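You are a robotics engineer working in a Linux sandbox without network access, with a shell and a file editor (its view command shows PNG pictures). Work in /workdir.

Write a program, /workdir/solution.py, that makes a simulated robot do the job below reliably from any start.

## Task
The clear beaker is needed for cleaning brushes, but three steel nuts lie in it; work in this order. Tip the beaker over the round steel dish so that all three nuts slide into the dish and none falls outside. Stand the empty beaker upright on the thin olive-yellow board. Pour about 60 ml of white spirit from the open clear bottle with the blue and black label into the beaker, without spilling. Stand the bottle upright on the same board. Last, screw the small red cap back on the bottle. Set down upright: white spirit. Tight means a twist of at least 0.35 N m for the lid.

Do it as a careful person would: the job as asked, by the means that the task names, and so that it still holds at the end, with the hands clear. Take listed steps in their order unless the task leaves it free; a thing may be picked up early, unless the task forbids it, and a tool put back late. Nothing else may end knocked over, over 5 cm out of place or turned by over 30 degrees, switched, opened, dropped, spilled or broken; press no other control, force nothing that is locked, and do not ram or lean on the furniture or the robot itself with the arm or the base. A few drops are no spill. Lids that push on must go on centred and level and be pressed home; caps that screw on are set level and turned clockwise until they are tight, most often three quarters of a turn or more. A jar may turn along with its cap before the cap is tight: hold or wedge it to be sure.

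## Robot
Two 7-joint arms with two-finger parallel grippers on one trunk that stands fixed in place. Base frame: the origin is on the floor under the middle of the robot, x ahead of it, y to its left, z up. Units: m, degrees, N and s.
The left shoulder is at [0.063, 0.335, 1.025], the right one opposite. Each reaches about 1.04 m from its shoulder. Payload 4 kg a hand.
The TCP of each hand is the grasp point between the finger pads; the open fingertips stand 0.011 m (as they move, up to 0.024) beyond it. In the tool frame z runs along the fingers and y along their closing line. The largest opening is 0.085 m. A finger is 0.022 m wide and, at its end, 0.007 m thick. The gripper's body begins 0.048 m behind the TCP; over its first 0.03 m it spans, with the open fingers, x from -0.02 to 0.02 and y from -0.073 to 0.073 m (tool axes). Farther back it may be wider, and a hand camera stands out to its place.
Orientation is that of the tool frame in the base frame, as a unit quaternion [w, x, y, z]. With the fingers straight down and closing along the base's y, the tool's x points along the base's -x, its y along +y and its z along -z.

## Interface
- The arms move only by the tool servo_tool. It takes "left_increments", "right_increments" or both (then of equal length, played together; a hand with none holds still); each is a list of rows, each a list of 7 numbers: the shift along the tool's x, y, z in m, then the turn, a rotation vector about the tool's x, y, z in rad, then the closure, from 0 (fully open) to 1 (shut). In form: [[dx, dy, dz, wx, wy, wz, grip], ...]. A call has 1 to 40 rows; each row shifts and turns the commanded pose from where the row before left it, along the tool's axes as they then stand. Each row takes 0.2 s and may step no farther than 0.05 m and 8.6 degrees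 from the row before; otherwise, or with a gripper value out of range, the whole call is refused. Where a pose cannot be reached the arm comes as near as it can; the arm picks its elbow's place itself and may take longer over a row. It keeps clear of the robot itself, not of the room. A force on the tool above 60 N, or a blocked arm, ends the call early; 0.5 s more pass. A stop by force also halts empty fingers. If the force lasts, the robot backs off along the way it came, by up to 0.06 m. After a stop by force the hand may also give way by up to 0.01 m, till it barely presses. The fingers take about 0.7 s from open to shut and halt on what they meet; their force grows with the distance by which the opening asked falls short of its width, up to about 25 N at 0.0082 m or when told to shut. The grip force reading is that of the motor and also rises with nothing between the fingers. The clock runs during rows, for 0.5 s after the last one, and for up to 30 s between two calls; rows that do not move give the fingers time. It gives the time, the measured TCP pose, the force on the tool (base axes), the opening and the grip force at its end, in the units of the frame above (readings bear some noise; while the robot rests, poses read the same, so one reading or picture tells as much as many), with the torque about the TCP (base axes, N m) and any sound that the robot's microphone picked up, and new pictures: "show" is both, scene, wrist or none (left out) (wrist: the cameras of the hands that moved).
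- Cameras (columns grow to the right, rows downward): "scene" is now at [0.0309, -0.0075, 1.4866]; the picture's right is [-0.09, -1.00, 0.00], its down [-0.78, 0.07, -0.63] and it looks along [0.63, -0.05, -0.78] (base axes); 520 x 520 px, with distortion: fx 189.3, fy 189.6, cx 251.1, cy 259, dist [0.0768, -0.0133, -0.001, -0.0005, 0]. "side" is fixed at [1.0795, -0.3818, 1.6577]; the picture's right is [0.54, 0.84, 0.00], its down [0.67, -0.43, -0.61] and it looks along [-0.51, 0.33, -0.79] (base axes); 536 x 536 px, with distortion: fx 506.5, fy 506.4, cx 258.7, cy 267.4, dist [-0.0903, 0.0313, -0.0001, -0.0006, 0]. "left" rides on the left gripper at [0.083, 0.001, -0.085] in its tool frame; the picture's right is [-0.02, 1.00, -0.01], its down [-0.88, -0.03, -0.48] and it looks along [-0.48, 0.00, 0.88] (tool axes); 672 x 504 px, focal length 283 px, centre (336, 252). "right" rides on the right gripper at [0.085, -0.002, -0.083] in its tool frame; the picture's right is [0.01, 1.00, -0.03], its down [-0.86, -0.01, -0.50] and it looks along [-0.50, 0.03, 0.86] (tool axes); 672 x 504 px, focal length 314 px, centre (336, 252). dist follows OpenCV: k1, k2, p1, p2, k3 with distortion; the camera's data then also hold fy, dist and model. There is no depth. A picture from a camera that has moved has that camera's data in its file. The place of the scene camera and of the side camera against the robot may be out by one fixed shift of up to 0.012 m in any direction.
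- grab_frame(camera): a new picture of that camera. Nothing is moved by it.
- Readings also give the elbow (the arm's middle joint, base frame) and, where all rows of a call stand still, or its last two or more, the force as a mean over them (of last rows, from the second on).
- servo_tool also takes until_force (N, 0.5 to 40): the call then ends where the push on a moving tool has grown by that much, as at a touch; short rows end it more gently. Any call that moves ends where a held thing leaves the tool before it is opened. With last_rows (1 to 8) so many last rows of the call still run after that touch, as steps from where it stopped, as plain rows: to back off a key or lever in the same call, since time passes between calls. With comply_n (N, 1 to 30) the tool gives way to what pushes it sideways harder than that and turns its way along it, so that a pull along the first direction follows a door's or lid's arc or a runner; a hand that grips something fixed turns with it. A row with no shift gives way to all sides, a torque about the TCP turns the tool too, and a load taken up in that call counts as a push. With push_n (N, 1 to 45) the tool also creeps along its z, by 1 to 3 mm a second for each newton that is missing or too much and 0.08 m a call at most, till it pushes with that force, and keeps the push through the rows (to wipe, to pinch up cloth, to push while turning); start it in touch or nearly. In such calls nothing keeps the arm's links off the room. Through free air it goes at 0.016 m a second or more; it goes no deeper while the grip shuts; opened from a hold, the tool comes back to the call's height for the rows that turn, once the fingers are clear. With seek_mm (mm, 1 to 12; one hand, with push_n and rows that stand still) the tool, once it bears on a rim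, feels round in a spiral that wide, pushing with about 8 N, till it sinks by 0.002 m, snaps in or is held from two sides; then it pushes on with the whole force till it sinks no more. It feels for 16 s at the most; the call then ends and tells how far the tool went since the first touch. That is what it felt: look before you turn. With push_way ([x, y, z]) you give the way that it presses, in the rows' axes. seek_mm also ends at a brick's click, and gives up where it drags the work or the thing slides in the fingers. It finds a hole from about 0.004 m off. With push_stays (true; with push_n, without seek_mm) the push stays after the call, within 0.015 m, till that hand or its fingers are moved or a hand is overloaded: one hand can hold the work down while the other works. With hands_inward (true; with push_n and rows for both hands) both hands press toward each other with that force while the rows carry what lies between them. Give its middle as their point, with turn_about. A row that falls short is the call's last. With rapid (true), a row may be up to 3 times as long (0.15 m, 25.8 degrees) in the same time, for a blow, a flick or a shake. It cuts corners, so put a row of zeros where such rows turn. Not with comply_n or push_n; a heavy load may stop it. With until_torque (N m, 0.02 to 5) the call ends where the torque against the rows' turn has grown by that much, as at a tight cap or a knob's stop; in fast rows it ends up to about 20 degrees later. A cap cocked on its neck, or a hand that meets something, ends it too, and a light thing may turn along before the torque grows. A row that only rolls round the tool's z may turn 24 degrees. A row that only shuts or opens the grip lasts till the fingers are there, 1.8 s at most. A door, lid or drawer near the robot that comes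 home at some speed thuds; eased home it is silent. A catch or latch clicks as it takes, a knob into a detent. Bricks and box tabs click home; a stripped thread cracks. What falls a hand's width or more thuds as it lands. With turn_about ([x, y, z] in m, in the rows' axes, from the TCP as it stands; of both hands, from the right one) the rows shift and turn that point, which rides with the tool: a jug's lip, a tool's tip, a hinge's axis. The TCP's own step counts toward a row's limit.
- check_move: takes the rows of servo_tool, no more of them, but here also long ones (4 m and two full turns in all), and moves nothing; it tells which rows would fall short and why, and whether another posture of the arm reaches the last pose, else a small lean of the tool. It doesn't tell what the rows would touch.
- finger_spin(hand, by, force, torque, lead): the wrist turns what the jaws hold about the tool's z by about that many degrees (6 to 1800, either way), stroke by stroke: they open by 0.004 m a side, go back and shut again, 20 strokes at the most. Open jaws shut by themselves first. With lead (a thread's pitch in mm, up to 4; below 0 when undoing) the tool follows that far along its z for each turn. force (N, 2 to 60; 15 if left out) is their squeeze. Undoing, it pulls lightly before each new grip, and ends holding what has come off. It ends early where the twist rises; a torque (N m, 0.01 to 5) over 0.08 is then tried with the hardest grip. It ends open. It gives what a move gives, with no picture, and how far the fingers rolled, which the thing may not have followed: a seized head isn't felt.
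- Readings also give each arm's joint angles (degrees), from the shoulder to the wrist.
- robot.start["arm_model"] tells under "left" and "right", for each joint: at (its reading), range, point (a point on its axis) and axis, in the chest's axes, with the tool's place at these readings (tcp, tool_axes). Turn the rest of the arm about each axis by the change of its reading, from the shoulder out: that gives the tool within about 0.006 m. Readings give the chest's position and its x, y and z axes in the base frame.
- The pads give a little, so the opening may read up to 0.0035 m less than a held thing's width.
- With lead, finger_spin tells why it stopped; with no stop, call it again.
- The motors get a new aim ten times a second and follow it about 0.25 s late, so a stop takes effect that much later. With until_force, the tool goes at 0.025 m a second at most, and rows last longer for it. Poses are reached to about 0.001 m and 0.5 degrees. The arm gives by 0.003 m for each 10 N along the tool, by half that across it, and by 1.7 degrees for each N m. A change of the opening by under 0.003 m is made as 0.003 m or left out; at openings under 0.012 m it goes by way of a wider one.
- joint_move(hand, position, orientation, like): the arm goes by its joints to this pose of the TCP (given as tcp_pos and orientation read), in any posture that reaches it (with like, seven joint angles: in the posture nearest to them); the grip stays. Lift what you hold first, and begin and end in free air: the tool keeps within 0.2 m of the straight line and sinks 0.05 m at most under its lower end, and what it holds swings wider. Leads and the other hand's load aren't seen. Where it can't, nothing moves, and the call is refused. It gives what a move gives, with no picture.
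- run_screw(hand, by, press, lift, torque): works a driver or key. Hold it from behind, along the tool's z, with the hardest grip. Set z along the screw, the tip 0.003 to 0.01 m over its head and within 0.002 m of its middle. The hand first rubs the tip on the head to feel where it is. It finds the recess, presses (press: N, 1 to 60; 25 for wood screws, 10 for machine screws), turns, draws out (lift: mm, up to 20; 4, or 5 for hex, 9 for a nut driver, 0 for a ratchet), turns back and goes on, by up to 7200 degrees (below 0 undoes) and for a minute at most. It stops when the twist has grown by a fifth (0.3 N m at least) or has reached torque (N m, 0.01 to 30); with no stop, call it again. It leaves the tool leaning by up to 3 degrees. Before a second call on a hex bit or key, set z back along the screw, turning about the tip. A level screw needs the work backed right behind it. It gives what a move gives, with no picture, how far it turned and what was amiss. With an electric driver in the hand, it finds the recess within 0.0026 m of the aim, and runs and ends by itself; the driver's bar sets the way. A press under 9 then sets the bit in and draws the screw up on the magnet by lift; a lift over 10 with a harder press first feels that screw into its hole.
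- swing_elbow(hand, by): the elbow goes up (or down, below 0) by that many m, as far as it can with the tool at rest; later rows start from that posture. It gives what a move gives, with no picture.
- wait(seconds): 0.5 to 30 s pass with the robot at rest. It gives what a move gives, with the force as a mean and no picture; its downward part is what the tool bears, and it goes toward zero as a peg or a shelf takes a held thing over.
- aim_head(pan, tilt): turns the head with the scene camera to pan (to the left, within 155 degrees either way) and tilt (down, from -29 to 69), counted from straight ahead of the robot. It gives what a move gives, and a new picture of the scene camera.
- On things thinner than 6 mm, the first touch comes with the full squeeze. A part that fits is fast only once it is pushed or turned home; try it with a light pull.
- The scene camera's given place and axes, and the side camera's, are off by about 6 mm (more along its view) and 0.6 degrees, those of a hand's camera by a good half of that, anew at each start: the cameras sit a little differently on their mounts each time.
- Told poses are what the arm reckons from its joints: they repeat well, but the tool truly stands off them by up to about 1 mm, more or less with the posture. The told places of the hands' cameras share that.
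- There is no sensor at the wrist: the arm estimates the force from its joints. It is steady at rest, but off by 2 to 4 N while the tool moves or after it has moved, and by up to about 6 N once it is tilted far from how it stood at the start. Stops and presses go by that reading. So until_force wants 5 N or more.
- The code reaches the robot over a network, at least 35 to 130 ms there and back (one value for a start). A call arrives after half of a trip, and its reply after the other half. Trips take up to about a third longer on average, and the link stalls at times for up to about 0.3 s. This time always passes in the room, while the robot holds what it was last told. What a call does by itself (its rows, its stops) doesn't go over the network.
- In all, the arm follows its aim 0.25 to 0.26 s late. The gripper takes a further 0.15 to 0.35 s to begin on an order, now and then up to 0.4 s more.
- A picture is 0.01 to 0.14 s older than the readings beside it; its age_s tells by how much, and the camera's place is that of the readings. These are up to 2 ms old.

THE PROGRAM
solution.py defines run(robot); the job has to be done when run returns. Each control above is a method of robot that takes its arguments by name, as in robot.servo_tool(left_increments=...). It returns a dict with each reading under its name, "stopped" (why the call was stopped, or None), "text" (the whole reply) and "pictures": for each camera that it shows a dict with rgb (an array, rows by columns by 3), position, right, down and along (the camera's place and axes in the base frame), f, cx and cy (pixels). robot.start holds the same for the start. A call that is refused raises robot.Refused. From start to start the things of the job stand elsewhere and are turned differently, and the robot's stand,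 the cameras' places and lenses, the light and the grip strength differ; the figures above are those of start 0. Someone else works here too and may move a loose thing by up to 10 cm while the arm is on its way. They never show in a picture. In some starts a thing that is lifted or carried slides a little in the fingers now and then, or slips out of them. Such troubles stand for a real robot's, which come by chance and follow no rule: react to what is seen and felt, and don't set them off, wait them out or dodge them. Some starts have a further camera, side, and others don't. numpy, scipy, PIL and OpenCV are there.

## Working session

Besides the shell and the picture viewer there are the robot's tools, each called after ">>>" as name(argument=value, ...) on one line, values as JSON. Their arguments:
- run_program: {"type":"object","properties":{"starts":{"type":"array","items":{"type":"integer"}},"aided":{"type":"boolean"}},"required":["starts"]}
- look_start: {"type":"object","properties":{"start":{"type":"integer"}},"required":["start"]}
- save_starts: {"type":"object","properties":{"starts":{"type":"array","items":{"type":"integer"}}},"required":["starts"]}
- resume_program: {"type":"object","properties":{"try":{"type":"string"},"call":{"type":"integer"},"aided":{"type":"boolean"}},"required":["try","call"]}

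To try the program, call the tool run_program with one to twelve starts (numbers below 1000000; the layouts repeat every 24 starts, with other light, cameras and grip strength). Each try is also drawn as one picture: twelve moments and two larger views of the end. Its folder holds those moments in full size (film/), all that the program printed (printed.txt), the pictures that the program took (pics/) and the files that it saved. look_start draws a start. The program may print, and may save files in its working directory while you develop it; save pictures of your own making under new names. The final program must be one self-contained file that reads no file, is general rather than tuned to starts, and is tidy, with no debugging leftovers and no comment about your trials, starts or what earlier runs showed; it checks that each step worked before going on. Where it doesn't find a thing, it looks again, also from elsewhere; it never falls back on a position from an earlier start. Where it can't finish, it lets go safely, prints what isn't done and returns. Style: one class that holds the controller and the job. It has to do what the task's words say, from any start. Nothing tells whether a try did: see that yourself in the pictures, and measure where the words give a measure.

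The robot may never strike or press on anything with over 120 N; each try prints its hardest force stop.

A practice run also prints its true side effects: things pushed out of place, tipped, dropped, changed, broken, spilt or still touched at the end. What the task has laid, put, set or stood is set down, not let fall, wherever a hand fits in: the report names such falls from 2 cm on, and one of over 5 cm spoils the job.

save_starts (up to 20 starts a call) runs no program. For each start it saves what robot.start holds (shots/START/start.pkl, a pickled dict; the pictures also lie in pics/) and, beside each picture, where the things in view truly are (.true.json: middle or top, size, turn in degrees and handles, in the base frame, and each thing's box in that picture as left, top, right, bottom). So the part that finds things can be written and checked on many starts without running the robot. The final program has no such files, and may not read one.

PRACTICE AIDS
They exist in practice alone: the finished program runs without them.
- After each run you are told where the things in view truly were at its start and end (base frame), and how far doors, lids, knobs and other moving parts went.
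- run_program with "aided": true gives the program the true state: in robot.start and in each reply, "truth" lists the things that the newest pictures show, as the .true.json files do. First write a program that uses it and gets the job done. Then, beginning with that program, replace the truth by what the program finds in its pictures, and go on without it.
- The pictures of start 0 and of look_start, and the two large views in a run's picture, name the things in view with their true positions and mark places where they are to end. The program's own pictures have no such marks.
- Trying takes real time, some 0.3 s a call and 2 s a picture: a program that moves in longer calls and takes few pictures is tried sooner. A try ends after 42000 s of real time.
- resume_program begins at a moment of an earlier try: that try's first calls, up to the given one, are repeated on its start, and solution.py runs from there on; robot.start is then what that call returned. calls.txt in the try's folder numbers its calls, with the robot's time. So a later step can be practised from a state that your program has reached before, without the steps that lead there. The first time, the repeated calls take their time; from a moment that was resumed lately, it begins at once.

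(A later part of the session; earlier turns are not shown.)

```bash
cd /workdir && ls && wc -l src/*.py && cat dev/build.sh
```

```text
dev
pics
runs
shots
solution.py
src
start0
  178 src/a_head.py
   49 src/b_img.py
  277 src/c_ctrl.py
  289 src/d_see.py
  390 src/e_job.py
 1183 total
#!/bin/sh
# usage: build.sh [extra files appended]
cd /workdir && cat src/*.py "$@" > solution.py && python3 -c "import solution"
```

```bash
cd /workdir && cat src/a_head.py src/b_img.py
```

```text
"""Empty a beaker into a dish, fill it with 60 ml of white spirit and cap the bottle.

The left hand handles the beaker, watches the pour and steadies the bottle; the right hand
pours and screws the cap on. All places come from the two hand cameras. Lengths are in metres,
angles in degrees. A pose is a 4 x 4 matrix in the base frame; a thing's own frame lies in the
middle of its foot, with z along its axis.
"""
import time
from itertools import combinations, product
from types import SimpleNamespace

import cv2
import numpy as np
from scipy.ndimage import gaussian_filter1d
from scipy.optimize import least_squares
from scipy.spatial.transform import Rotation, Slerp

HANDS = ("left", "right")
OTHER = {"left": "right", "right": "left"}
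UP = np.array([0.0, 0.0, 1.0])

RADIUS = {"beaker": 0.0355, "dish": 0.074, "bottle": 0.038, "cap": 0.0175}
HEIGHT = {"beaker": 0.095, "dish": 0.042, "bottle": 0.243, "cap": 0.022}
BOARD_SIZE = (0.113, 0.24, 0.004)
MOUTH = {"beaker": 0.035, "bottle": 0.0125}
CAP_SEAT = 0.227

JAW_SPAN = 0.085
STAND_OFF = 0.07
CARRY_HEIGHT = 0.032

DOSE = 60
ML_PER_METRE = 3330
AFTERFLOW_TIME = 0.65

# Where each hand looks at the bench from: (place, yaw, pitch). It rests at the first.
LOOKOUTS = {
    "right": [((0.50, -0.33, 1.10), 0, 50), ((0.50, -0.10, 1.08), 25, 35),
              ((0.53, -0.12, 1.10), -15, 60)],
    "left": [((0.50, 0.36, 1.08), 0, 50), ((0.52, 0.10, 1.05), -35, 35),
             ((0.55, 0.16, 1.04), 10, 60)]}
# Grasps from the side: (height over the foot, pitch), the best first.
BEAKER_GRASPS = [(0.053, 20), (0.058, 30)]
BOTTLE_GRASPS = [(0.10, 12), (0.11, 22)]
STEADYING_GRASPS = [(0.085, 12), (0.11, 15), (0.125, 25)]
# Grasps on the cap: (pitch, turn of one stroke).
CAP_GRASPS = [(90, 160), (75, 120), (60, 90), (50, 80), (45, 70), (40, 60)]
# Tipping: (tilt, height of the lip over the receiver's foot, lip short of its middle).
TIP_STAGES = np.array([
    (0, 0.128, 0.11), (30, 0.113, 0.06), (60, 0.092, 0.03), (75, 0.08, 0.022), (90, 0.069, 0.02),
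    (100, 0.058, 0.02), (110, 0.05, 0.02), (122, 0.047, 0.02)])
POUR_STAGES = np.array([
    (0, 0.272, 0.11), (30, 0.255, 0.05), (50, 0.197, 0.02), (60, 0.165, 0.013),
    (70, 0.132, 0.009), (78, 0.117, 0.008), (86, 0.113, 0.008), (100, 0.112, 0.008)])

# Circles by which the things are recognised: (colour, where it lies, radius, height).
RINGS = {"beaker": [("dark", "on", 0.0347, 0.0942)],
         "nut": [("dark", "beside", 0.0045, 0.011), ("dark", "beside", 0.0095, 0.011)],
         "dish": [("dark", "beside", 0.0745, 0.042)],
         "bottle": [("dark", "above", 0.0376, 0.022), ("blue", "below", 0.0376, 0.14)],
         "collar": [("red", "above", 0.0167, 0.219), ("red", "below", 0.0157, 0.2227)],
         "cap": [("red", "above", 0.0167, 0.001), ("red", "below", 0.0165, 0.0205)]}
CONTRAST = {"dark": 0.2, "blue": 0.25, "red": 0.7, "olive": 0.5}
# Edges of an open finger's pad in the tool frame, each with the brighter side to its right.
PAD_EDGES = np.array([
    [(11, 43.9, -24), (11, 43.9, 7)], [(11, 49, -2), (11, 49, -24)],
    [(11, 48.2, -26), (11, 44.7, -26)], [(-11, 42.5, 7), (-11, 42.5, -18)],
    [(7, 42.5, 11.3), (-7, 42.5, 11.3)]]) / 1000
# Spheres (x, y, z, radius) round the wrist, knuckles, fingers and cameras, in the tool frame.
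HAND_SPHERES = np.array(
    [[0, 0, z, 0.044] for z in (-0.11, -0.15, -0.19, -0.23, -0.27)]
    + [[0, 0, -0.31, 0.055], [0.088, 0, -0.093, 0.025], [-0.048, 0, -0.095, 0.026]]
    + [[x, side * y, z, r] for side in (-1, 1) for x, y, z, r in (
        (0, 0.053, -0.068, 0.023), (0, 0.055, -0.04, 0.021), (0, 0.047, -0.018, 0.012),
        (0, 0.045, 0.002, 0.011), (0.065, 0.028, -0.15, 0.022))])
# The same for the things that are carried, in their own frames.
LOAD_SPHERES = {
    name: np.array([[(r - 0.004) * np.cos(a), (r - 0.004) * np.sin(a), z, 0.004]
                    for z, r in rings for a in np.arange(12) * np.pi / 6])
    for name, rings in {
        "beaker": [(z, 0.037) for z in (0.004, 0.026, 0.048, 0.07, 0.091)],
        "bottle": [(0.004, 0.038), (0.05, 0.038), (0.1, 0.038), (0.155, 0.038), (0.18, 0.029),
                   (0.2, 0.02), (0.222, 0.0175), (0.239, 0.014)],
        "cap": [(0.004, 0.0175)]}.items()}


def unit(vector):
    return vector / np.linalg.norm(vector, axis=-1, keepdims=True)


def heading(angle):
    """Level unit vector(s) at this azimuth."""
    angle = np.radians(angle)
    return np.stack([np.cos(angle), np.sin(angle), np.zeros_like(angle)], axis=-1)


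def ring(radius, height):
    return radius * heading(np.arange(0, 360, 7.5)) + height * UP


def azimuth(vector):
    return np.degrees(np.arctan2(vector[..., 1], vector[..., 0]))


def turn(axis, angle):
    return Rotation.from_rotvec(np.multiply.outer(angle, axis), degrees=True).as_matrix()


def frame(position, rotation=np.eye(3)):
    pose = np.tile(np.eye(4), np.shape(position)[:-1] + (1, 1))
    pose[..., :3, :3], pose[..., :3, 3] = rotation, position
    return pose


def shifted(pose, shift):
    return frame(shift) @ pose


def turned(pose, point, axis, angle):
    """The pose after a turn about an axis through a point."""
    return frame(point, turn(axis, angle)) @ frame(-point) @ pose


def aim(yaw, pitch):
    """Tool orientation with the camera on top, pointing to yaw and down by pitch."""
    level = np.array([[0.0, 0.0, 1.0], [0.0, -1.0, 0.0], [1.0, 0.0, 0.0]])
    return turn(UP, yaw) @ turn([0, 1, 0], pitch) @ level


def pointing(pose):
    """The yaw of a tool whose jaws close level."""
    return azimuth(pose[:3, 1]) + 90


def backed(pose, distance, rise=0.0):
    """The pose drawn back level from where the fingers point, and raised."""
    return shifted(pose, rise * UP - distance * heading(pointing(pose)))


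def carried(pose, points):
    """Points given in the frame(s) of a pose, in the base frame."""
    return points @ np.swapaxes(pose[..., :3, :3], -1, -2) + pose[..., None, :3, 3]


def gap(first, second):
    """Distance and angle between two poses."""
    cosine = (np.sum(first[:3, :3] * second[:3, :3]) - 1) / 2
    return (np.linalg.norm(first[:3, 3] - second[:3, 3]),
            np.degrees(np.arccos(np.clip(cosine, -1, 1))))


def mileage(way, step, swing):
    """Steps of at most this length and angle that it takes to get to each pose of a way."""
    legs = [max(np.max(np.divide(gap(a, b), (step, swing))), 1e-6) for a, b in zip(way, way[1:])]
    return np.concatenate([[0.0], np.cumsum(legs)])


def between(way, marks, at):
    """Poses interpolated along a way whose own poses lie at the given marks."""
    way, at = np.asarray(way), np.clip(at, marks[0], marks[-1])
    poses = np.tile(np.eye(4), (len(at), 1, 1))
    poses[:, :3, :3] = Slerp(marks, Rotation.from_matrix(way[:, :3, :3]))(at).as_matrix()
    for axis in range(3):
        poses[:, axis, 3] = np.interp(at, marks, way[:, axis, 3])
    return poses


def dense(way):
    marks = mileage(way, 0.015, 8)
    return between(way, marks, np.linspace(0, marks[-1], int(marks[-1]) + 2))


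def cheapest(plans):
    """The choice with the least cost among (cost, choice) pairs."""
    cost, choice = min(plans, key=lambda plan: plan[0])
    if cost > 60:
        raise RuntimeError("there is no room for the arm")
    return choice


def blurred(image, sigma):
    return cv2.GaussianBlur(image, (0, 0), sigma)


def ramp(value, low, high):
    return np.clip((value - low) / (high - low), 0, 1)


def tint(rgb, colour):
    """How well each pixel of a picture, scaled to the bench's colour, matches a colour."""
    red, green, blue = np.moveaxis(np.log(blurred(rgb, 0.8) + 0.05), -1, 0)
    if colour == "red":
        return ramp(red - green, 0.3, 0.8)
    if colour == "blue":
        return ramp(blue - red, 0.2, 1.5)
    if colour == "green":
        return ramp(green - red, 0.25, 0.55) * (green > blue)
    if colour == "olive":
        return ramp(green - blue - 1.5 * np.maximum(np.abs(red - green) - 0.1, 0), 0.05, 0.3)
    return -(red + green) / 2


def lattice(xs, ys, z):
    return np.stack(np.broadcast_arrays(xs[:, None], ys[None, :], z), axis=-1)


def lookup(image, pixels):
    """An image's values at an array of pixels; nan outside the picture."""
    table = np.clip(pixels, -9, 9999).astype(np.float32).reshape(len(pixels), -1, 2)
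    values = cv2.remap(image, table, None, cv2.INTER_LINEAR, borderValue=(np.nan,) * 4)
    return values.reshape(pixels.shape[:-1] + image.shape[2:])


def search(score, spans, steps):
    """The offsets within these spans that score best, and their score, by ever finer grids.

    The score is given the offsets and the grid's coarseness, which falls from one toward zero.
    """
    counts = np.ceil(np.divide(spans, steps))
    grid = np.multiply(steps, list(product(*(np.arange(-count, count + 1) for count in counts))))
    around = np.multiply(steps, list(product((-1, 0, 1), repeat=len(steps))))
    for level, kept in enumerate((24, 12, 6, 3, 2, 2, 1, 1, 1, 1)):
        parts = np.array_split(grid, len(grid) // 1000 + 1)
        scores = np.concatenate([score(part, 0.7**level) for part in parts])
        best = grid[np.argsort(-scores)[:kept]]
        grid = (best[:, None] + 0.7 ** (level + 1) * around).reshape(-1, len(steps))
    return best[0], scores.max()
```

```bash
cd /workdir && cat src/c_ctrl.py
```

```text
class Job:
    """The arms' controller, the perception and the steps of the job.

    A thing that isn't found raises LookupError, a move or grip that fails RuntimeError.
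    """

    def __init__(self, robot):
        self.robot = robot
        self.now = robot.start
        model = robot.start["arm_model"]
        joints = np.array(model["left"]["point"] + [model["left"]["tcp"]])
        self.links = np.linalg.norm(np.diff(joints[1::2], axis=0), axis=1)
        chest = np.array(robot.start["chest position"])
        self.shoulder = {hand: chest + model[hand]["point"][1] for hand in HANDS}
        self.sense = {hand: -np.sign(model[hand]["axis"][0][2]) for hand in HANDS}
        self.goal = {hand: self.pose(hand) for hand in HANDS}
        self.opening = dict.fromkeys(HANDS, JAW_SPAN)
        self.load = dict.fromkeys(HANDS)
        self.mount_error = {hand: np.eye(4) for hand in HANDS}
        self.first_views = [self.view(hand, robot.start["pictures"][hand]) for hand in HANDS]
        self.white = {}
        self.outline = {name: [(colour, side, ring(*size)) for colour, side, *size in rings]
                        for name, rings in RINGS.items()}
        self.bench = None
        self.back = None
        self.board = None
        self.at = {}
        self.missing = None
        self.stroke = None
        self.cap_grip = None

    # ---------------------------------------------------------------- controller

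    def pose(self, hand):
        w, x, y, z = self.now[f"{hand}_orientation"]
        return frame(self.now[f"{hand}_tcp_pos"], Rotation.from_quat([x, y, z, w]).as_matrix())

    def rows(self, hand, poses):
        """Rows of servo_tool that lead from the commanded pose through these poses."""
        poses = np.concatenate([[self.goal[hand]], poses])
        steps = np.linalg.inv(poses[:-1]) @ poses[1:]
        closure = np.full(len(steps), np.clip(1 - self.opening[hand] / JAW_SPAN, 0, 1))
        turns = Rotation.from_matrix(steps[:, :3, :3]).as_rotvec()
        return np.column_stack([steps[:, :3, 3], turns, closure]).tolist()

    def servo(self, hand, poses, **options):
        """One call with a row for each pose. Tells whether it ran to its end."""
        options[f"{hand}_increments"] = self.rows(hand, poses)
        self.now = self.robot.servo_tool(**options)
        short = any("out of reach" in key for key in self.now)
        self.goal[hand] = self.pose(hand) if short or self.now["stopped"] else poses[-1]
        if short and gap(self.goal[hand], poses[-1])[0] > 0.008:
            raise RuntimeError(f"the {hand} arm cannot reach far enough")
        return not self.now["stopped"]

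    def move(self, hand, way, step=0.025, swing=6.0):
        """Follow a way through free air, starting and stopping gently."""
        way = [self.goal[hand], *way]
        marks = mileage(way, step, swing)
        ends = np.linspace(0, marks[-1], int(marks[-1] // 38) + 2)
        for begin, end in zip(ends, ends[1:]):
            count = int(np.ceil(end - begin)) + 2
            rank = np.arange(1, count + 1)
            progress = np.cumsum(np.minimum(3, np.minimum(rank, rank[::-1])))
            at = begin + (end - begin) * progress / progress[-1]
            if not self.servo(hand, between(way, marks, at)):
                raise RuntimeError(self.now["stopped"])

    def swing_to(self, hand, pose):
        """Go to a pose by the joints, which also unwinds the arm."""
        x, y, z, w = Rotation.from_matrix(pose[:3, :3]).as_quat().tolist()
        try:
            self.now = self.robot.joint_move(
                hand=hand, position=pose[:3, 3].tolist(), orientation=[w, x, y, z],
                like=self.posture(hand, pose[None])[0][0].tolist())
        except self.robot.Refused:
            self.move(hand, [pose])
        self.goal[hand] = self.pose(hand) if self.now["stopped"] else pose
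        if self.now["stopped"]:
            raise RuntimeError(self.now["stopped"])

    def lower(self, hand, depth, force=6.0):
        """Go down until something bears the hand or its load. Tells whether something did."""
        drops = np.arange(0.002, depth + 0.001, 0.002)
        poses = [shifted(self.goal[hand], -drop * UP) for drop in drops]
        return not self.servo(hand, poses, until_force=force)

    def jaws(self, hand, opening):
        """Ask for an opening; gives the opening and the grip force that result."""
        self.opening[hand] = opening
        self.servo(hand, [self.goal[hand]] * 3)
        return self.now[f"{hand}_grip_width"], self.now[f"{hand}_grip_force"]

    def squeeze(self, hand, force):
        """Close on the thin-walled bottle in small steps, to about this grip force."""
        size = 2 * RADIUS["bottle"]
        width, felt = self.jaws(hand, min(self.opening[hand], size - 0.0075))
        while felt < force - 2.5 and width > size - 0.0095:
            more = np.clip((force - felt) / 2000, 0.0031, 0.005)
            width, felt = self.jaws(hand, self.opening[hand] - more)
        if felt < 6:
            raise RuntimeError("the bottle is not between the fingers")

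    def pinch(self, hand, name):
        width, felt = self.jaws(hand, 0.0)
        if abs(width - 2 * RADIUS[name]) > 0.005 or felt < 6:
            raise RuntimeError(f"the {name} is not between the fingers")

    # ---------------------------------------------------------------- planning

    def posture(self, hand, poses):
        """Elbow-up joint angles along these poses, and the wrist's distance from the shoulder."""
        upper, fore, tool = self.links
        wrist = poses[:, :3, 3] - tool * poses[:, :3, 2] - self.shoulder[hand]
        reach = np.linalg.norm(wrist, axis=1)
        bend = np.arccos(np.clip((reach**2 - upper**2 - fore**2) / (2 * upper * fore), -1, 1))
        lean = (np.arccos(wrist[:, 2] / reach)
                - np.arctan2(fore * np.sin(bend), upper + fore * np.cos(bend)))
        pan = np.radians(azimuth(wrist))
        forearm = Rotation.from_euler("ZYZ", np.c_[pan, lean + bend, np.full(len(pan), np.pi)])
        rest = forearm.inv().as_matrix() @ poses[:, :3, :3]
        side = -1 if rest[0, 0, 2] < rest[0, 2, 0] else 1
        roll = np.arctan2(side * rest[:, 1, 2], side * rest[:, 0, 2])
        flex = -side * np.arccos(np.clip(rest[:, 2, 2], -1, 1))
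        spin = np.arctan2(side * rest[:, 2, 1], -side * rest[:, 2, 0])
        sense = self.sense[hand]
        joints = np.c_[-sense * pan, lean, 0 * pan, bend, sense * roll, flex, sense * spin]
        return np.degrees(joints), reach

    def forward(self, hand, joints):
        """Tool poses for rows of joint angles, good to about two centimetres."""
        sense = self.sense[hand]
        joints = joints * [-sense, 1, sense, 1, sense, 1, sense]
        rotation, position = Rotation.identity(), self.shoulder[hand]
        for index, length in enumerate(self.links):
            rotation *= Rotation.from_euler("ZY", joints[:, 2 * index:2 * index + 2], degrees=True)
            position = position + rotation.apply(length * UP)
        rotation *= Rotation.from_euler("Z", joints[:, 6:] + 180, degrees=True)
        return np.array([frame(*pair) for pair in zip(position, rotation.as_matrix())])

    def body(self, hand, load):
        """Spheres round a hand and its load, in the tool frame."""
        spheres = HAND_SPHERES.copy()
        if load is None:
            return spheres
        own = LOAD_SPHERES[load.name]
        return np.vstack([spheres, np.c_[carried(load.seat, own[:, :3]), own[:, 3]]])

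    def crowding(self, hand, poses, load=None, ignore=(), floor=0.016):
        """How far the hand and its load come too near to things, at the worst of these poses."""
        spheres = self.body(hand, load)
        points, radii = carried(poses, spheres[:, :3]), spheres[:, 3]
        height = points[..., 2] - radii - self.bench
        normal, limit = self.back
        lacks = [floor - height[:, :len(HAND_SPHERES)].min(), 0.005 - height.min(),
                 0.02 - (limit - points @ normal - radii).min()]
        for name, foot in self.at.items():
            if name not in ignore:
                out = np.linalg.norm(points[..., :2] - foot[:2], axis=-1) - RADIUS[name]
                over = points[..., 2] - foot[2] - HEIGHT[name]
                distance = (np.hypot(np.maximum(out, 0), np.maximum(over, 0))
                            + np.minimum(np.maximum(out, over), 0))
                lacks.append(0.02 - (distance - radii).min())
        others = self.body(OTHER[hand], self.load[OTHER[hand]])
        centres = carried(self.goal[OTHER[hand]], others[:, :3])
        apart = np.linalg.norm(points[:, :, None] - centres, axis=-1)
        lacks.append(0.03 - (apart - radii[:, None] - others[:, 3]).min())
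        return np.sum((np.maximum(lacks, 0) / 0.01) ** 2)

    def strain(self, hand, poses):
        """How near the arm comes to its joints' ends or to a straight wrist at these poses."""
        joints, reach = self.posture(hand, poses)
        roll, flex, spin = np.abs(np.unwrap(joints[:, 4:].T, period=360))
        lacks = [(0.29 - reach.min()) / 0.015, (reach.max() - 0.69) / 0.015,
                 (flex.max() - 103) / 5, (32 - flex.min()) / 12,
                 (roll.max() - 125) / 20, (spin.max() - 140) / 10]
        return np.sum(np.maximum(lacks, 0) ** 2)

    def cost(self, hand, way, load=None, **allowances):
        poses = np.asarray(way)
        return self.strain(hand, poses) + self.crowding(hand, poses, load, **allowances)

    def bearing(self, hand, point):
        return azimuth(point - self.shoulder[hand])

    def travel(self, hand, pose):
        """Go to a pose by the joints, rising first and coming down last as far as is needed."""
        start, load = self.goal[hand], self.load[hand]
        now = np.array(self.now[f"{hand}_joint angles"])

        def price(rises):
            first, last = shifted(start, rises[0] * UP), shifted(pose, rises[1] * UP)
            arc = self.forward(hand, np.linspace(now, self.posture(hand, last[None])[0][0], 16))
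            arc[:, :3, 3] += np.linspace((first - arc[0])[:3, 3], (last - arc[-1])[:3, 3], 16)
            ends = sum(self.cost(hand, dense(leg), load) for leg in ([start, first], [last, pose]))
            return ends + 2 * sum(rises) + 2 * self.crowding(hand, arc, load)

        before, after = min(product((0, 0.05, 0.12, 0.2, 0.3), repeat=2), key=price)
        if before:
            self.move(hand, [shifted(start, before * UP)])
        self.swing_to(hand, shifted(pose, after * UP))
        if after:
            self.move(hand, [pose])

    def route(self, hand, start, end):
        """The best way for carrying the hand's load upright between two poses."""
        outward = heading(self.bearing(hand, (start + end)[:3, 3] / 2))
        share = np.linspace(0, 1, 13)
        plans = []
        for rise, bulge in product((0, 0.02, 0.05, 0.11), (0, 0.04, -0.04, 0.09, -0.09, -0.14)):
            middle = between([start, end], [0, 1], share)
            middle[:, :3, 3] += bulge * np.sin(np.pi * share)[:, None] * outward
            if rise:
                floor = min(start[2, 3], end[2, 3]) + rise
                middle[:, 2, 3] = np.maximum(middle[:, 2, 3], floor)
            way = [start, *middle, end]
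            price = self.cost(hand, dense(way), self.load[hand]) + 6 * rise + 2 * abs(bulge)
            plans.append((price, way))
        return cheapest(plans)

    def side_grasp(self, hand, name, foot, styles):
        """The best grasp from the side on a thing, among these (height, pitch) styles."""
        plans = []
        for (rank, (height, pitch)), skew in product(enumerate(styles), range(-60, 61, 10)):
            grasp = frame(foot + height * UP, aim(self.bearing(hand, foot) + skew, pitch))
            way = [grasp, backed(grasp, STAND_OFF / 2), backed(grasp, STAND_OFF),
                   self.overlook(grasp)]
            price = self.cost(hand, way, ignore=[name]) + (skew / 60) ** 2 + 0.3 * rank
            plans.append((price, grasp))
        return cheapest(plans)

    @staticmethod
    def overlook(grasp):
        """A pose behind and above a side grasp, from which the camera sees the whole thing."""
        pose = backed(grasp, STAND_OFF + 0.03, 0.11)
        return turned(pose, pose[:3, 3], pose[:3, 1], -12)

    def upright(self, hand, foot, yaw):
        """Tool pose that holds the load upright on this spot, the fingers pointing to yaw."""
        tool = np.linalg.inv(self.load[hand].seat)
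        return frame(foot, turn(UP, yaw - pointing(tool))) @ tool

    def tilted(self, hand, target, stage, side, yaw):
        """Tool pose that holds the load tilted toward a target, the fingers pointing to yaw.

        The stage is the tilt, the lip's height over the target and how far short of it the
        lip stays. The load leans to the azimuth side, counted from the fingers.
        """
        tilt, height, short = stage
        name, tool = self.load[hand].name, np.linalg.inv(self.load[hand].seat)
        lip = HEIGHT[name] * UP + MOUTH[name] * heading(0)
        tool = frame(-lip, turn(UP, -pointing(tool) - side)) @ tool
        tool = frame(-short * heading(0), turn([0, 1, 0], tilt)) @ tool
        return frame(target + height * UP, turn(UP, yaw - azimuth(tool[:3, 2]))) @ tool

    def tipping(self, hand, name, stages, sides):
        """The best (side, yaw) for tipping the hand's load over a thing."""
        target, plans = self.at[name], []
        for (rank, side), skew in product(enumerate(sides), range(-50, 51, 10)):
            style = side, self.bearing(hand, target) + skew
            way = np.array([self.tilted(hand, target, stage, *style) for stage in stages])
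            price = self.cost(hand, way, self.load[hand], ignore=[name]) + self.crowding(hand, way)
            plans.append((price + (skew / 60) ** 2 + 0.2 * rank, style, way))
        for _, style, way in sorted(plans, key=lambda plan: plan[0])[:12]:
            if self.reachable(hand, way):
                return style
        raise RuntimeError(f"the arm cannot tip its load over the {name}")

    def reachable(self, hand, way):
        """Ask the robot whether the arm can follow a way from where it is."""
        way = [self.goal[hand], *way]
        marks = mileage(way, 0.03, 10)
        rows = self.rows(hand, between(way, marks, np.linspace(0, marks[-1], 41)[1:]))
        reply = self.robot.check_move(**{f"{hand}_increments": rows})
        return not any("would fall short" in key for key in reply)
```

```bash
cd /workdir && cat src/d_see.py
```

```text
    # ---------------------------------------------------------------- cameras

    def view(self, hand, picture):
        axes = np.column_stack([picture["right"], picture["down"], picture["along"]])
        return SimpleNamespace(
            hand=hand, rgb=picture["rgb"].astype(np.float32), tints={}, focal=picture["f"],
            centre=np.array([picture["cx"], picture["cy"]]) - 0.5, tool=self.pose(hand),
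            mount=np.linalg.inv(self.pose(hand)) @ frame(picture["position"], axes))

    def look(self, hand):
        return self.view(hand, self.robot.grab_frame(camera=hand)["pictures"][hand])

    def camera(self, view):
        return view.tool @ self.mount_error[view.hand] @ view.mount

    def project(self, view, points):
        camera = self.camera(view)
        local = (points - camera[:3, 3]) @ camera[:3, :3]
        return view.centre + view.focal * local[..., :2] / np.maximum(local[..., 2:], 1e-3)

    def cast(self, view, pixels, height):
        """Where the rays through these pixels meet a level plane."""
        camera = self.camera(view)
        rays = np.c_[(pixels - view.centre) / view.focal, np.ones(len(pixels))] @ camera[:3, :3].T
        return camera[:3, 3] + rays * (height - camera[2, 3]) / rays[:, 2:]

    def tinted(self, view, colour):
        if colour not in view.tints:
            view.tints[colour] = tint(view.rgb / self.white[view.hand], colour)
        return view.tints[colour]

    def sample(self, view, colour, points):
        return lookup(self.tinted(view, colour), self.project(view, points))

    def votes(self, views, colour, points):
        """In how many of the views each of these points has a colour."""
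        return sum(self.sample(view, colour, points) > 0.5 for view in views)

    def around(self, view, colour, curves, reach):
        """A colour's strength about this far left, right, ahead and behind along some curves."""
        pixels = self.project(view, curves)
        distance = np.linalg.norm(curves - self.camera(view)[:3, 3], axis=-1, keepdims=True)
        ahead = unit(np.gradient(pixels, axis=-2)) * (1.2 + reach * view.focal / distance)
        left = ahead[..., ::-1] * [1, -1]
        return [lookup(self.tinted(view, colour), pixels + offset)
                for offset in (left, -left, ahead, -ahead)]

    def balance(self, views):
        """Take the bench's colour as each camera's white."""
        points = lattice(np.arange(0.6, 0.85, 0.01), np.arange(-0.3, 0.6, 0.01), self.bench)
        for hand in HANDS:
            seen = [lookup(view.rgb, self.project(view, points))
                    for view in views if view.hand == hand]
            self.white[hand] = np.nanmedian(seen, axis=(0, 1, 2))

    def find_mount(self, views):
        """Find how far a camera is shifted on its hand by where it sees the open fingers."""
        rgb = np.exp(np.mean([np.log(view.rgb + 1) for view in views], axis=0))
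        still = SimpleNamespace(**{**vars(views[0]), "rgb": rgb, "tints": {}, "tool": np.eye(4)})
        ends = np.concatenate([PAD_EDGES, PAD_EDGES[:, ::-1] * [1, -1, 1]])
        edges = np.linspace(ends[:, 0], ends[:, 1], 8, axis=1)

        def score(shifts, coarse):
            left, right, *_ = self.around(still, "dark", edges - shifts[:, None, None], coarse / 1000)
            return np.nan_to_num(left - right).mean(axis=(1, 2))

        self.mount_error[still.hand][:3, 3] += search(score, [0.014] * 3, [0.002] * 3)[0]

    def matches(self, views):
        """Pairs of views, with the pixels at which both show the same stains of the bench."""
        points = lattice(np.arange(0.45, 1, 0.0015), np.arange(-0.55, 0.75, 0.0015), self.bench)
        seeds = np.float32(np.mgrid[20:850:16, 20:350:16].reshape(2, -1).T)
        maps = []
        for view in views:
            grey = np.nan_to_num(self.sample(view, "dark", points), nan=-9)
            plain = (np.abs(grey) < 0.7) & (self.sample(view, "olive", points) < 0.5)
            grain = blurred(grey, 1.2) - blurred(grey, 5)
            grain /= np.sqrt(blurred(grain**2, 9)) + 1e-4
            maps.append((view, np.uint8(np.clip(128 + 40 * grain, 0, 255)),
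                         lookup(cv2.blur(np.float32(plain), (35, 35)), seeds) > 0.99))
        for (first, one, plain), (second, other, also_plain) in combinations(maps, 2):
            here = seeds[plain & also_plain]
            if len(here) > 5:
                there, found, error = cv2.calcOpticalFlowPyrLK(
                    one, other, here, None, winSize=(31, 31), maxLevel=2)
                places = np.array([lookup(points, here), lookup(points, there)])
                good = (found[:, 0] > 0) & (error[:, 0] < 22) & np.isfinite(places[1, :, 0])
                yield [(view, self.project(view, place[good]))
                       for view, place in zip((first, second), places)]

    def calibrate(self, views):
        """Find how the cameras truly sit on the hands, and the bench's height."""
        def agreement(height):
            grid = lattice(np.arange(0.4, 1, 0.005), np.arange(-0.6, 0.7, 0.005), height)
            votes = self.votes(views, "olive", grid)
            return np.sum(votes**3) / (np.sum(votes) + 1)

        def misfit(values):
            self.bench = values[6]
            for hand, twist in zip(HANDS, values[:6].reshape(2, 3)):
                self.mount_error[hand][:3, :3] = Rotation.from_rotvec(twist).as_matrix()
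            gaps = [np.subtract(*(self.cast(*side, self.bench)[:, :2] for side in pair)).ravel()
                    for pair in pairs]
            return np.concatenate([*gaps, 0.15 * values[:6]])

        heights = np.arange(0.66, 0.86, 0.005)
        self.bench = heights.mean()
        self.balance(views)
        for hand in HANDS:
            self.find_mount([view for view in views if view.hand == hand])
        self.bench = max(heights, key=agreement)
        values = np.append(np.zeros(6), self.bench)
        for _ in range(2):
            pairs = list(self.matches(views))
            values = least_squares(misfit, values, loss="cauchy", f_scale=0.001).x
            misfit(values)

    # ---------------------------------------------------------------- finding things

    def likeness(self, views, name, poses, slack):
        """How much of a thing's outline each view shows, for each of these poses of it."""
        scores = []
        for view, (colour, side, curve) in product(views, self.outline[name]):
            curves, reach = carried(poses, curve), slack + (0.0018 if side == "on" else 0.0003)
            left, right, ahead, behind = self.around(view, colour, curves, reach)
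            if side == "on":
                contrast = np.minimum(ahead, behind) - np.maximum(left, right)
            elif side == "beside":
                contrast = np.abs(left - right) - np.abs(ahead - behind)
            else:
                outward = curves - curves.mean(axis=1, keepdims=True)
                near = np.sum(outward * (self.camera(view)[:3, 3] - curves), axis=-1) > 0
                sign = np.where(near == (side == "above"), 1, -1)
                contrast = sign * (left - right) - np.abs(ahead - behind)
            scores.append(np.tanh(np.fmax(contrast, 0) / CONTRAST[colour]).mean(axis=-1))
        return np.reshape(scores, (len(views), -1, len(poses))).mean(axis=1)

    def locate(self, views, name, pose, spans):
        """Shift a thing from a pose to where the views show it; also gives each view's score."""
        sight = np.mean([unit(pose[:3, 3] + self.outline[name][-1][2].mean(axis=0)
                              - self.camera(view)[:3, 3]) for view in views], axis=0)
        axes = np.array([heading(0), heading(90), unit(sight)])

        def score(offsets, coarse):
            shifts = offsets @ axes
            seen = self.likeness(views, name, shifted(pose, shifts), 0.002 * coarse)
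            return np.sum(seen**2, axis=0) - 0.02 * (shifts[:, 2] / 0.005) ** 2

        pose = shifted(pose, search(score, [*spans, 0], [0.004] * 3)[0] @ axes)
        return pose[:3, 3], self.likeness(views, name, pose[None], 0.0003)[:, 0]

    def find_back(self, views):
        """The front of the green machine limits how far the hands may reach."""
        grid = lattice(np.arange(0.6, 1.25, 0.005), np.arange(-0.3, 0.9, 0.005), self.bench)
        points = grid[cv2.medianBlur(np.uint8(self.votes(views, "green", grid) >= 2), 5) > 0]
        if not len(points):
            raise LookupError("the back of the bench is not in sight")
        depths = points @ heading(np.arange(-16, 17)).T
        fronts = np.percentile(depths, 0.3, axis=0)
        best = np.argmax(np.sum(depths < fronts + 0.015, axis=0))
        self.back = heading(best - 16), fronts[best] - 0.045

    def find_board(self, views):
        """Fit a rectangle round the olive patch on the bench that is most like the board."""
        top, (normal, limit) = self.bench + BOARD_SIZE[2], self.back
        grid = lattice(np.arange(0.35, 1.05, 0.0015), np.arange(-0.55, 0.4, 0.0015), top)
        votes = self.votes(views, "olive", grid) * (grid @ normal < limit + 0.03)
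        count, labels, stats, _ = cv2.connectedComponentsWithStats(
            cv2.medianBlur(np.uint8(votes >= max(2, votes.max() / 2)), 7))
        boxes = [cv2.minAreaRect(np.float32(1000 * grid[labels == label][:, :2]))
                 for label in range(1, count) if stats[label, cv2.CC_STAT_AREA] > 8000]
        misfits = [np.abs(np.sort(box[1]) / 1000 - BOARD_SIZE[:2]).max() for box in boxes]
        if min(misfits, default=1) > 0.03:
            raise LookupError("the board is not in sight")
        box = boxes[np.argmin(misfits)]
        middle, sides = np.array(box[:2]) / 1000
        self.board = SimpleNamespace(middle=np.append(middle, top), length=max(sides),
                                     width=min(sides), axis=heading(box[2] + 90 * np.argmax(sides)))
        corners = np.c_[cv2.boxPoints(box) / 1000 - middle, np.zeros(4)]
        self.outline["board"] = [("olive", "beside", np.linspace(start, end, 14)[1:-1])
                                 for start, end in zip(corners, np.roll(corners, 1, axis=0))]

    def lookout(self, hand, index=0, focus=None):
        """A pose from which a hand overlooks the bench, or looks at one place on it."""
        place, yaw, pitch = LOOKOUTS[hand][index]
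        if focus is not None:
            sight = unit(focus - place)
            yaw = np.clip(azimuth(sight), -55, 55)
            pitch = np.clip(np.degrees(np.arcsin(-sight[2])) - 15, 20, 55)
        return frame(place, aim(yaw, pitch))

    def look_around(self, focus=None):
        """Views from all lookouts of the free hands."""
        free, views = [hand for hand in LOOKOUTS if self.load[hand] is None], []
        go = self.swing_to if self.back is None else self.travel
        for hand in free:
            go(hand, self.lookout(hand))
        for hand, index in product(free, (1, 2, 0)):
            go(hand, self.lookout(hand, index, focus))
            views.append(self.look(hand))
        return views

    def find(self, name, views, near=None):
        """Search for a thing near a place, or else all over the bench."""
        if name == "board":
            self.find_board(views)
            return
        middle, spans = ([0.7, 0.05], (0.26, 0.62)) if near is None else (near[:2], (0.2, 0.2))
        place, scores = self.locate(views, name, frame([*middle, self.bench]), spans)
        if np.sort(scores)[-2] < 0.25:
            raise LookupError(f"the {name} is not in sight")
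        self.at[name] = place

    def survey(self):
        """Find the bench and all things; look again from elsewhere for what isn't seen."""
        views = self.first_views + self.look_around()
        self.calibrate(views)
        self.find_back(views)
        for name in ("board", *RADIUS):
            try:
                self.find(name, views)
            except LookupError:
                self.find(name, [view for side in (-0.3, 0.4)
                                 for view in self.look_around(np.array([0.7, side, self.bench]))])

    def spotted(self, name, place, views):
        """Where a thing is that should be at this place. The last view is the newest."""
        found, scores = self.locate(views, name, frame(place), (0.008, 0.008))
        rival = self.locate(views[-1:], name, frame(place), (0.11, 0.11))[1][0]
        if scores[-1] < max(0.15, rival / 1.6):
            self.missing = name, place
            raise LookupError(f"the {name} is not where it was")
        return found

    def track(self, name, views):
        self.at[name] = self.spotted(name, self.at[name], views)

    def find_neck(self, views, pose):
        """How far the bottle's neck is from where it would be with the bottle in this pose."""
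        place, scores = self.locate(views, "collar", pose, (0.016, 0.016))
        if scores.max() < 0.1:
            raise LookupError("the bottle's neck is not in sight")
        return place - pose[:3, 3]

    def check_load(self, hand):
        """Make sure that the load is still held. Tells how far it has slid since the last look."""
        load, view, width = self.load[hand], self.look(hand), self.now[f"{hand}_grip_width"]
        squash = (width + 0.0025) / (2 * RADIUS["bottle"]) if load.name == "bottle" else 1
        tool = view.tool @ np.diag([1, squash, 1, 1])
        axes = np.array([load.seat[:3, 2], np.cross([0, 1, 0], load.seat[:3, 2])])

        def score(slips, coarse):
            poses = tool @ shifted(load.seat, slips @ axes)
            seen = self.likeness([view], load.name, poses, 0.0015 * coarse + 0.0003)[0]
            return seen * np.exp(-np.sum((slips / [0.08, 0.02]) ** 2, axis=1))

        slip, seen = search(score, [0.036, 0.009], [0.003, 0.003])
        if seen < 0.07 or width < 1.5 * RADIUS[load.name]:
            raise RuntimeError(f"the {load.name} has slipped from the fingers")
        if seen < 1.25 * search(score, [0, 0], [0.0007, 0.0007])[1]:
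            slip = np.zeros(2)
        load.seat = shifted(load.seat, slip @ axes)
        return np.linalg.norm(slip)

    def beaker_is_empty(self):
        view = self.look("left")
        places = lattice(*[np.arange(-25, 26) / 1000] * 2, 0)
        places = places[np.linalg.norm(places, axis=-1) < 0.025]
        poses = view.tool @ self.load["left"].seat @ frame(places)
        return self.likeness([view], "nut", poses, 0.0003).max() < 0.46

    def gauge(self, view):
        """The millilitres in the beaker, and how bluish its bottom is.

        The first drops lay a bluish film on the olive board; more liquid shows as a pale band
        on the beaker's front wall.
        """
        foot, heights = self.at["beaker"], np.arange(-0.01, 0.07, 0.0002)
        front = azimuth(self.camera(view)[:3, 3] - foot) + np.linspace(-50, 50, 51)
        wall = foot + 0.033 * heading(front) + heights[:, None, None] * UP
        colours = np.log(lookup(view.rgb, self.project(view, wall)) + 8)
        haze = np.mean((colours[..., 2] - colours[..., 0])[(heights > 0.005) & (heights < 0.035)])
        steps = 10 * gaussian_filter1d(colours @ [0.25, 0.25, 0.5], 4, axis=0, order=1)
        steps = np.sort(steps, axis=1)[:, 12:-12].mean(axis=1)
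        low = np.argmax(steps[heights < 0.009])
        high = low + np.argmin(steps[low:])
        banded = min(steps[low], -steps[high]) > 0.08
        return banded * ML_PER_METRE * (heights[high] - heights[low]), haze
```

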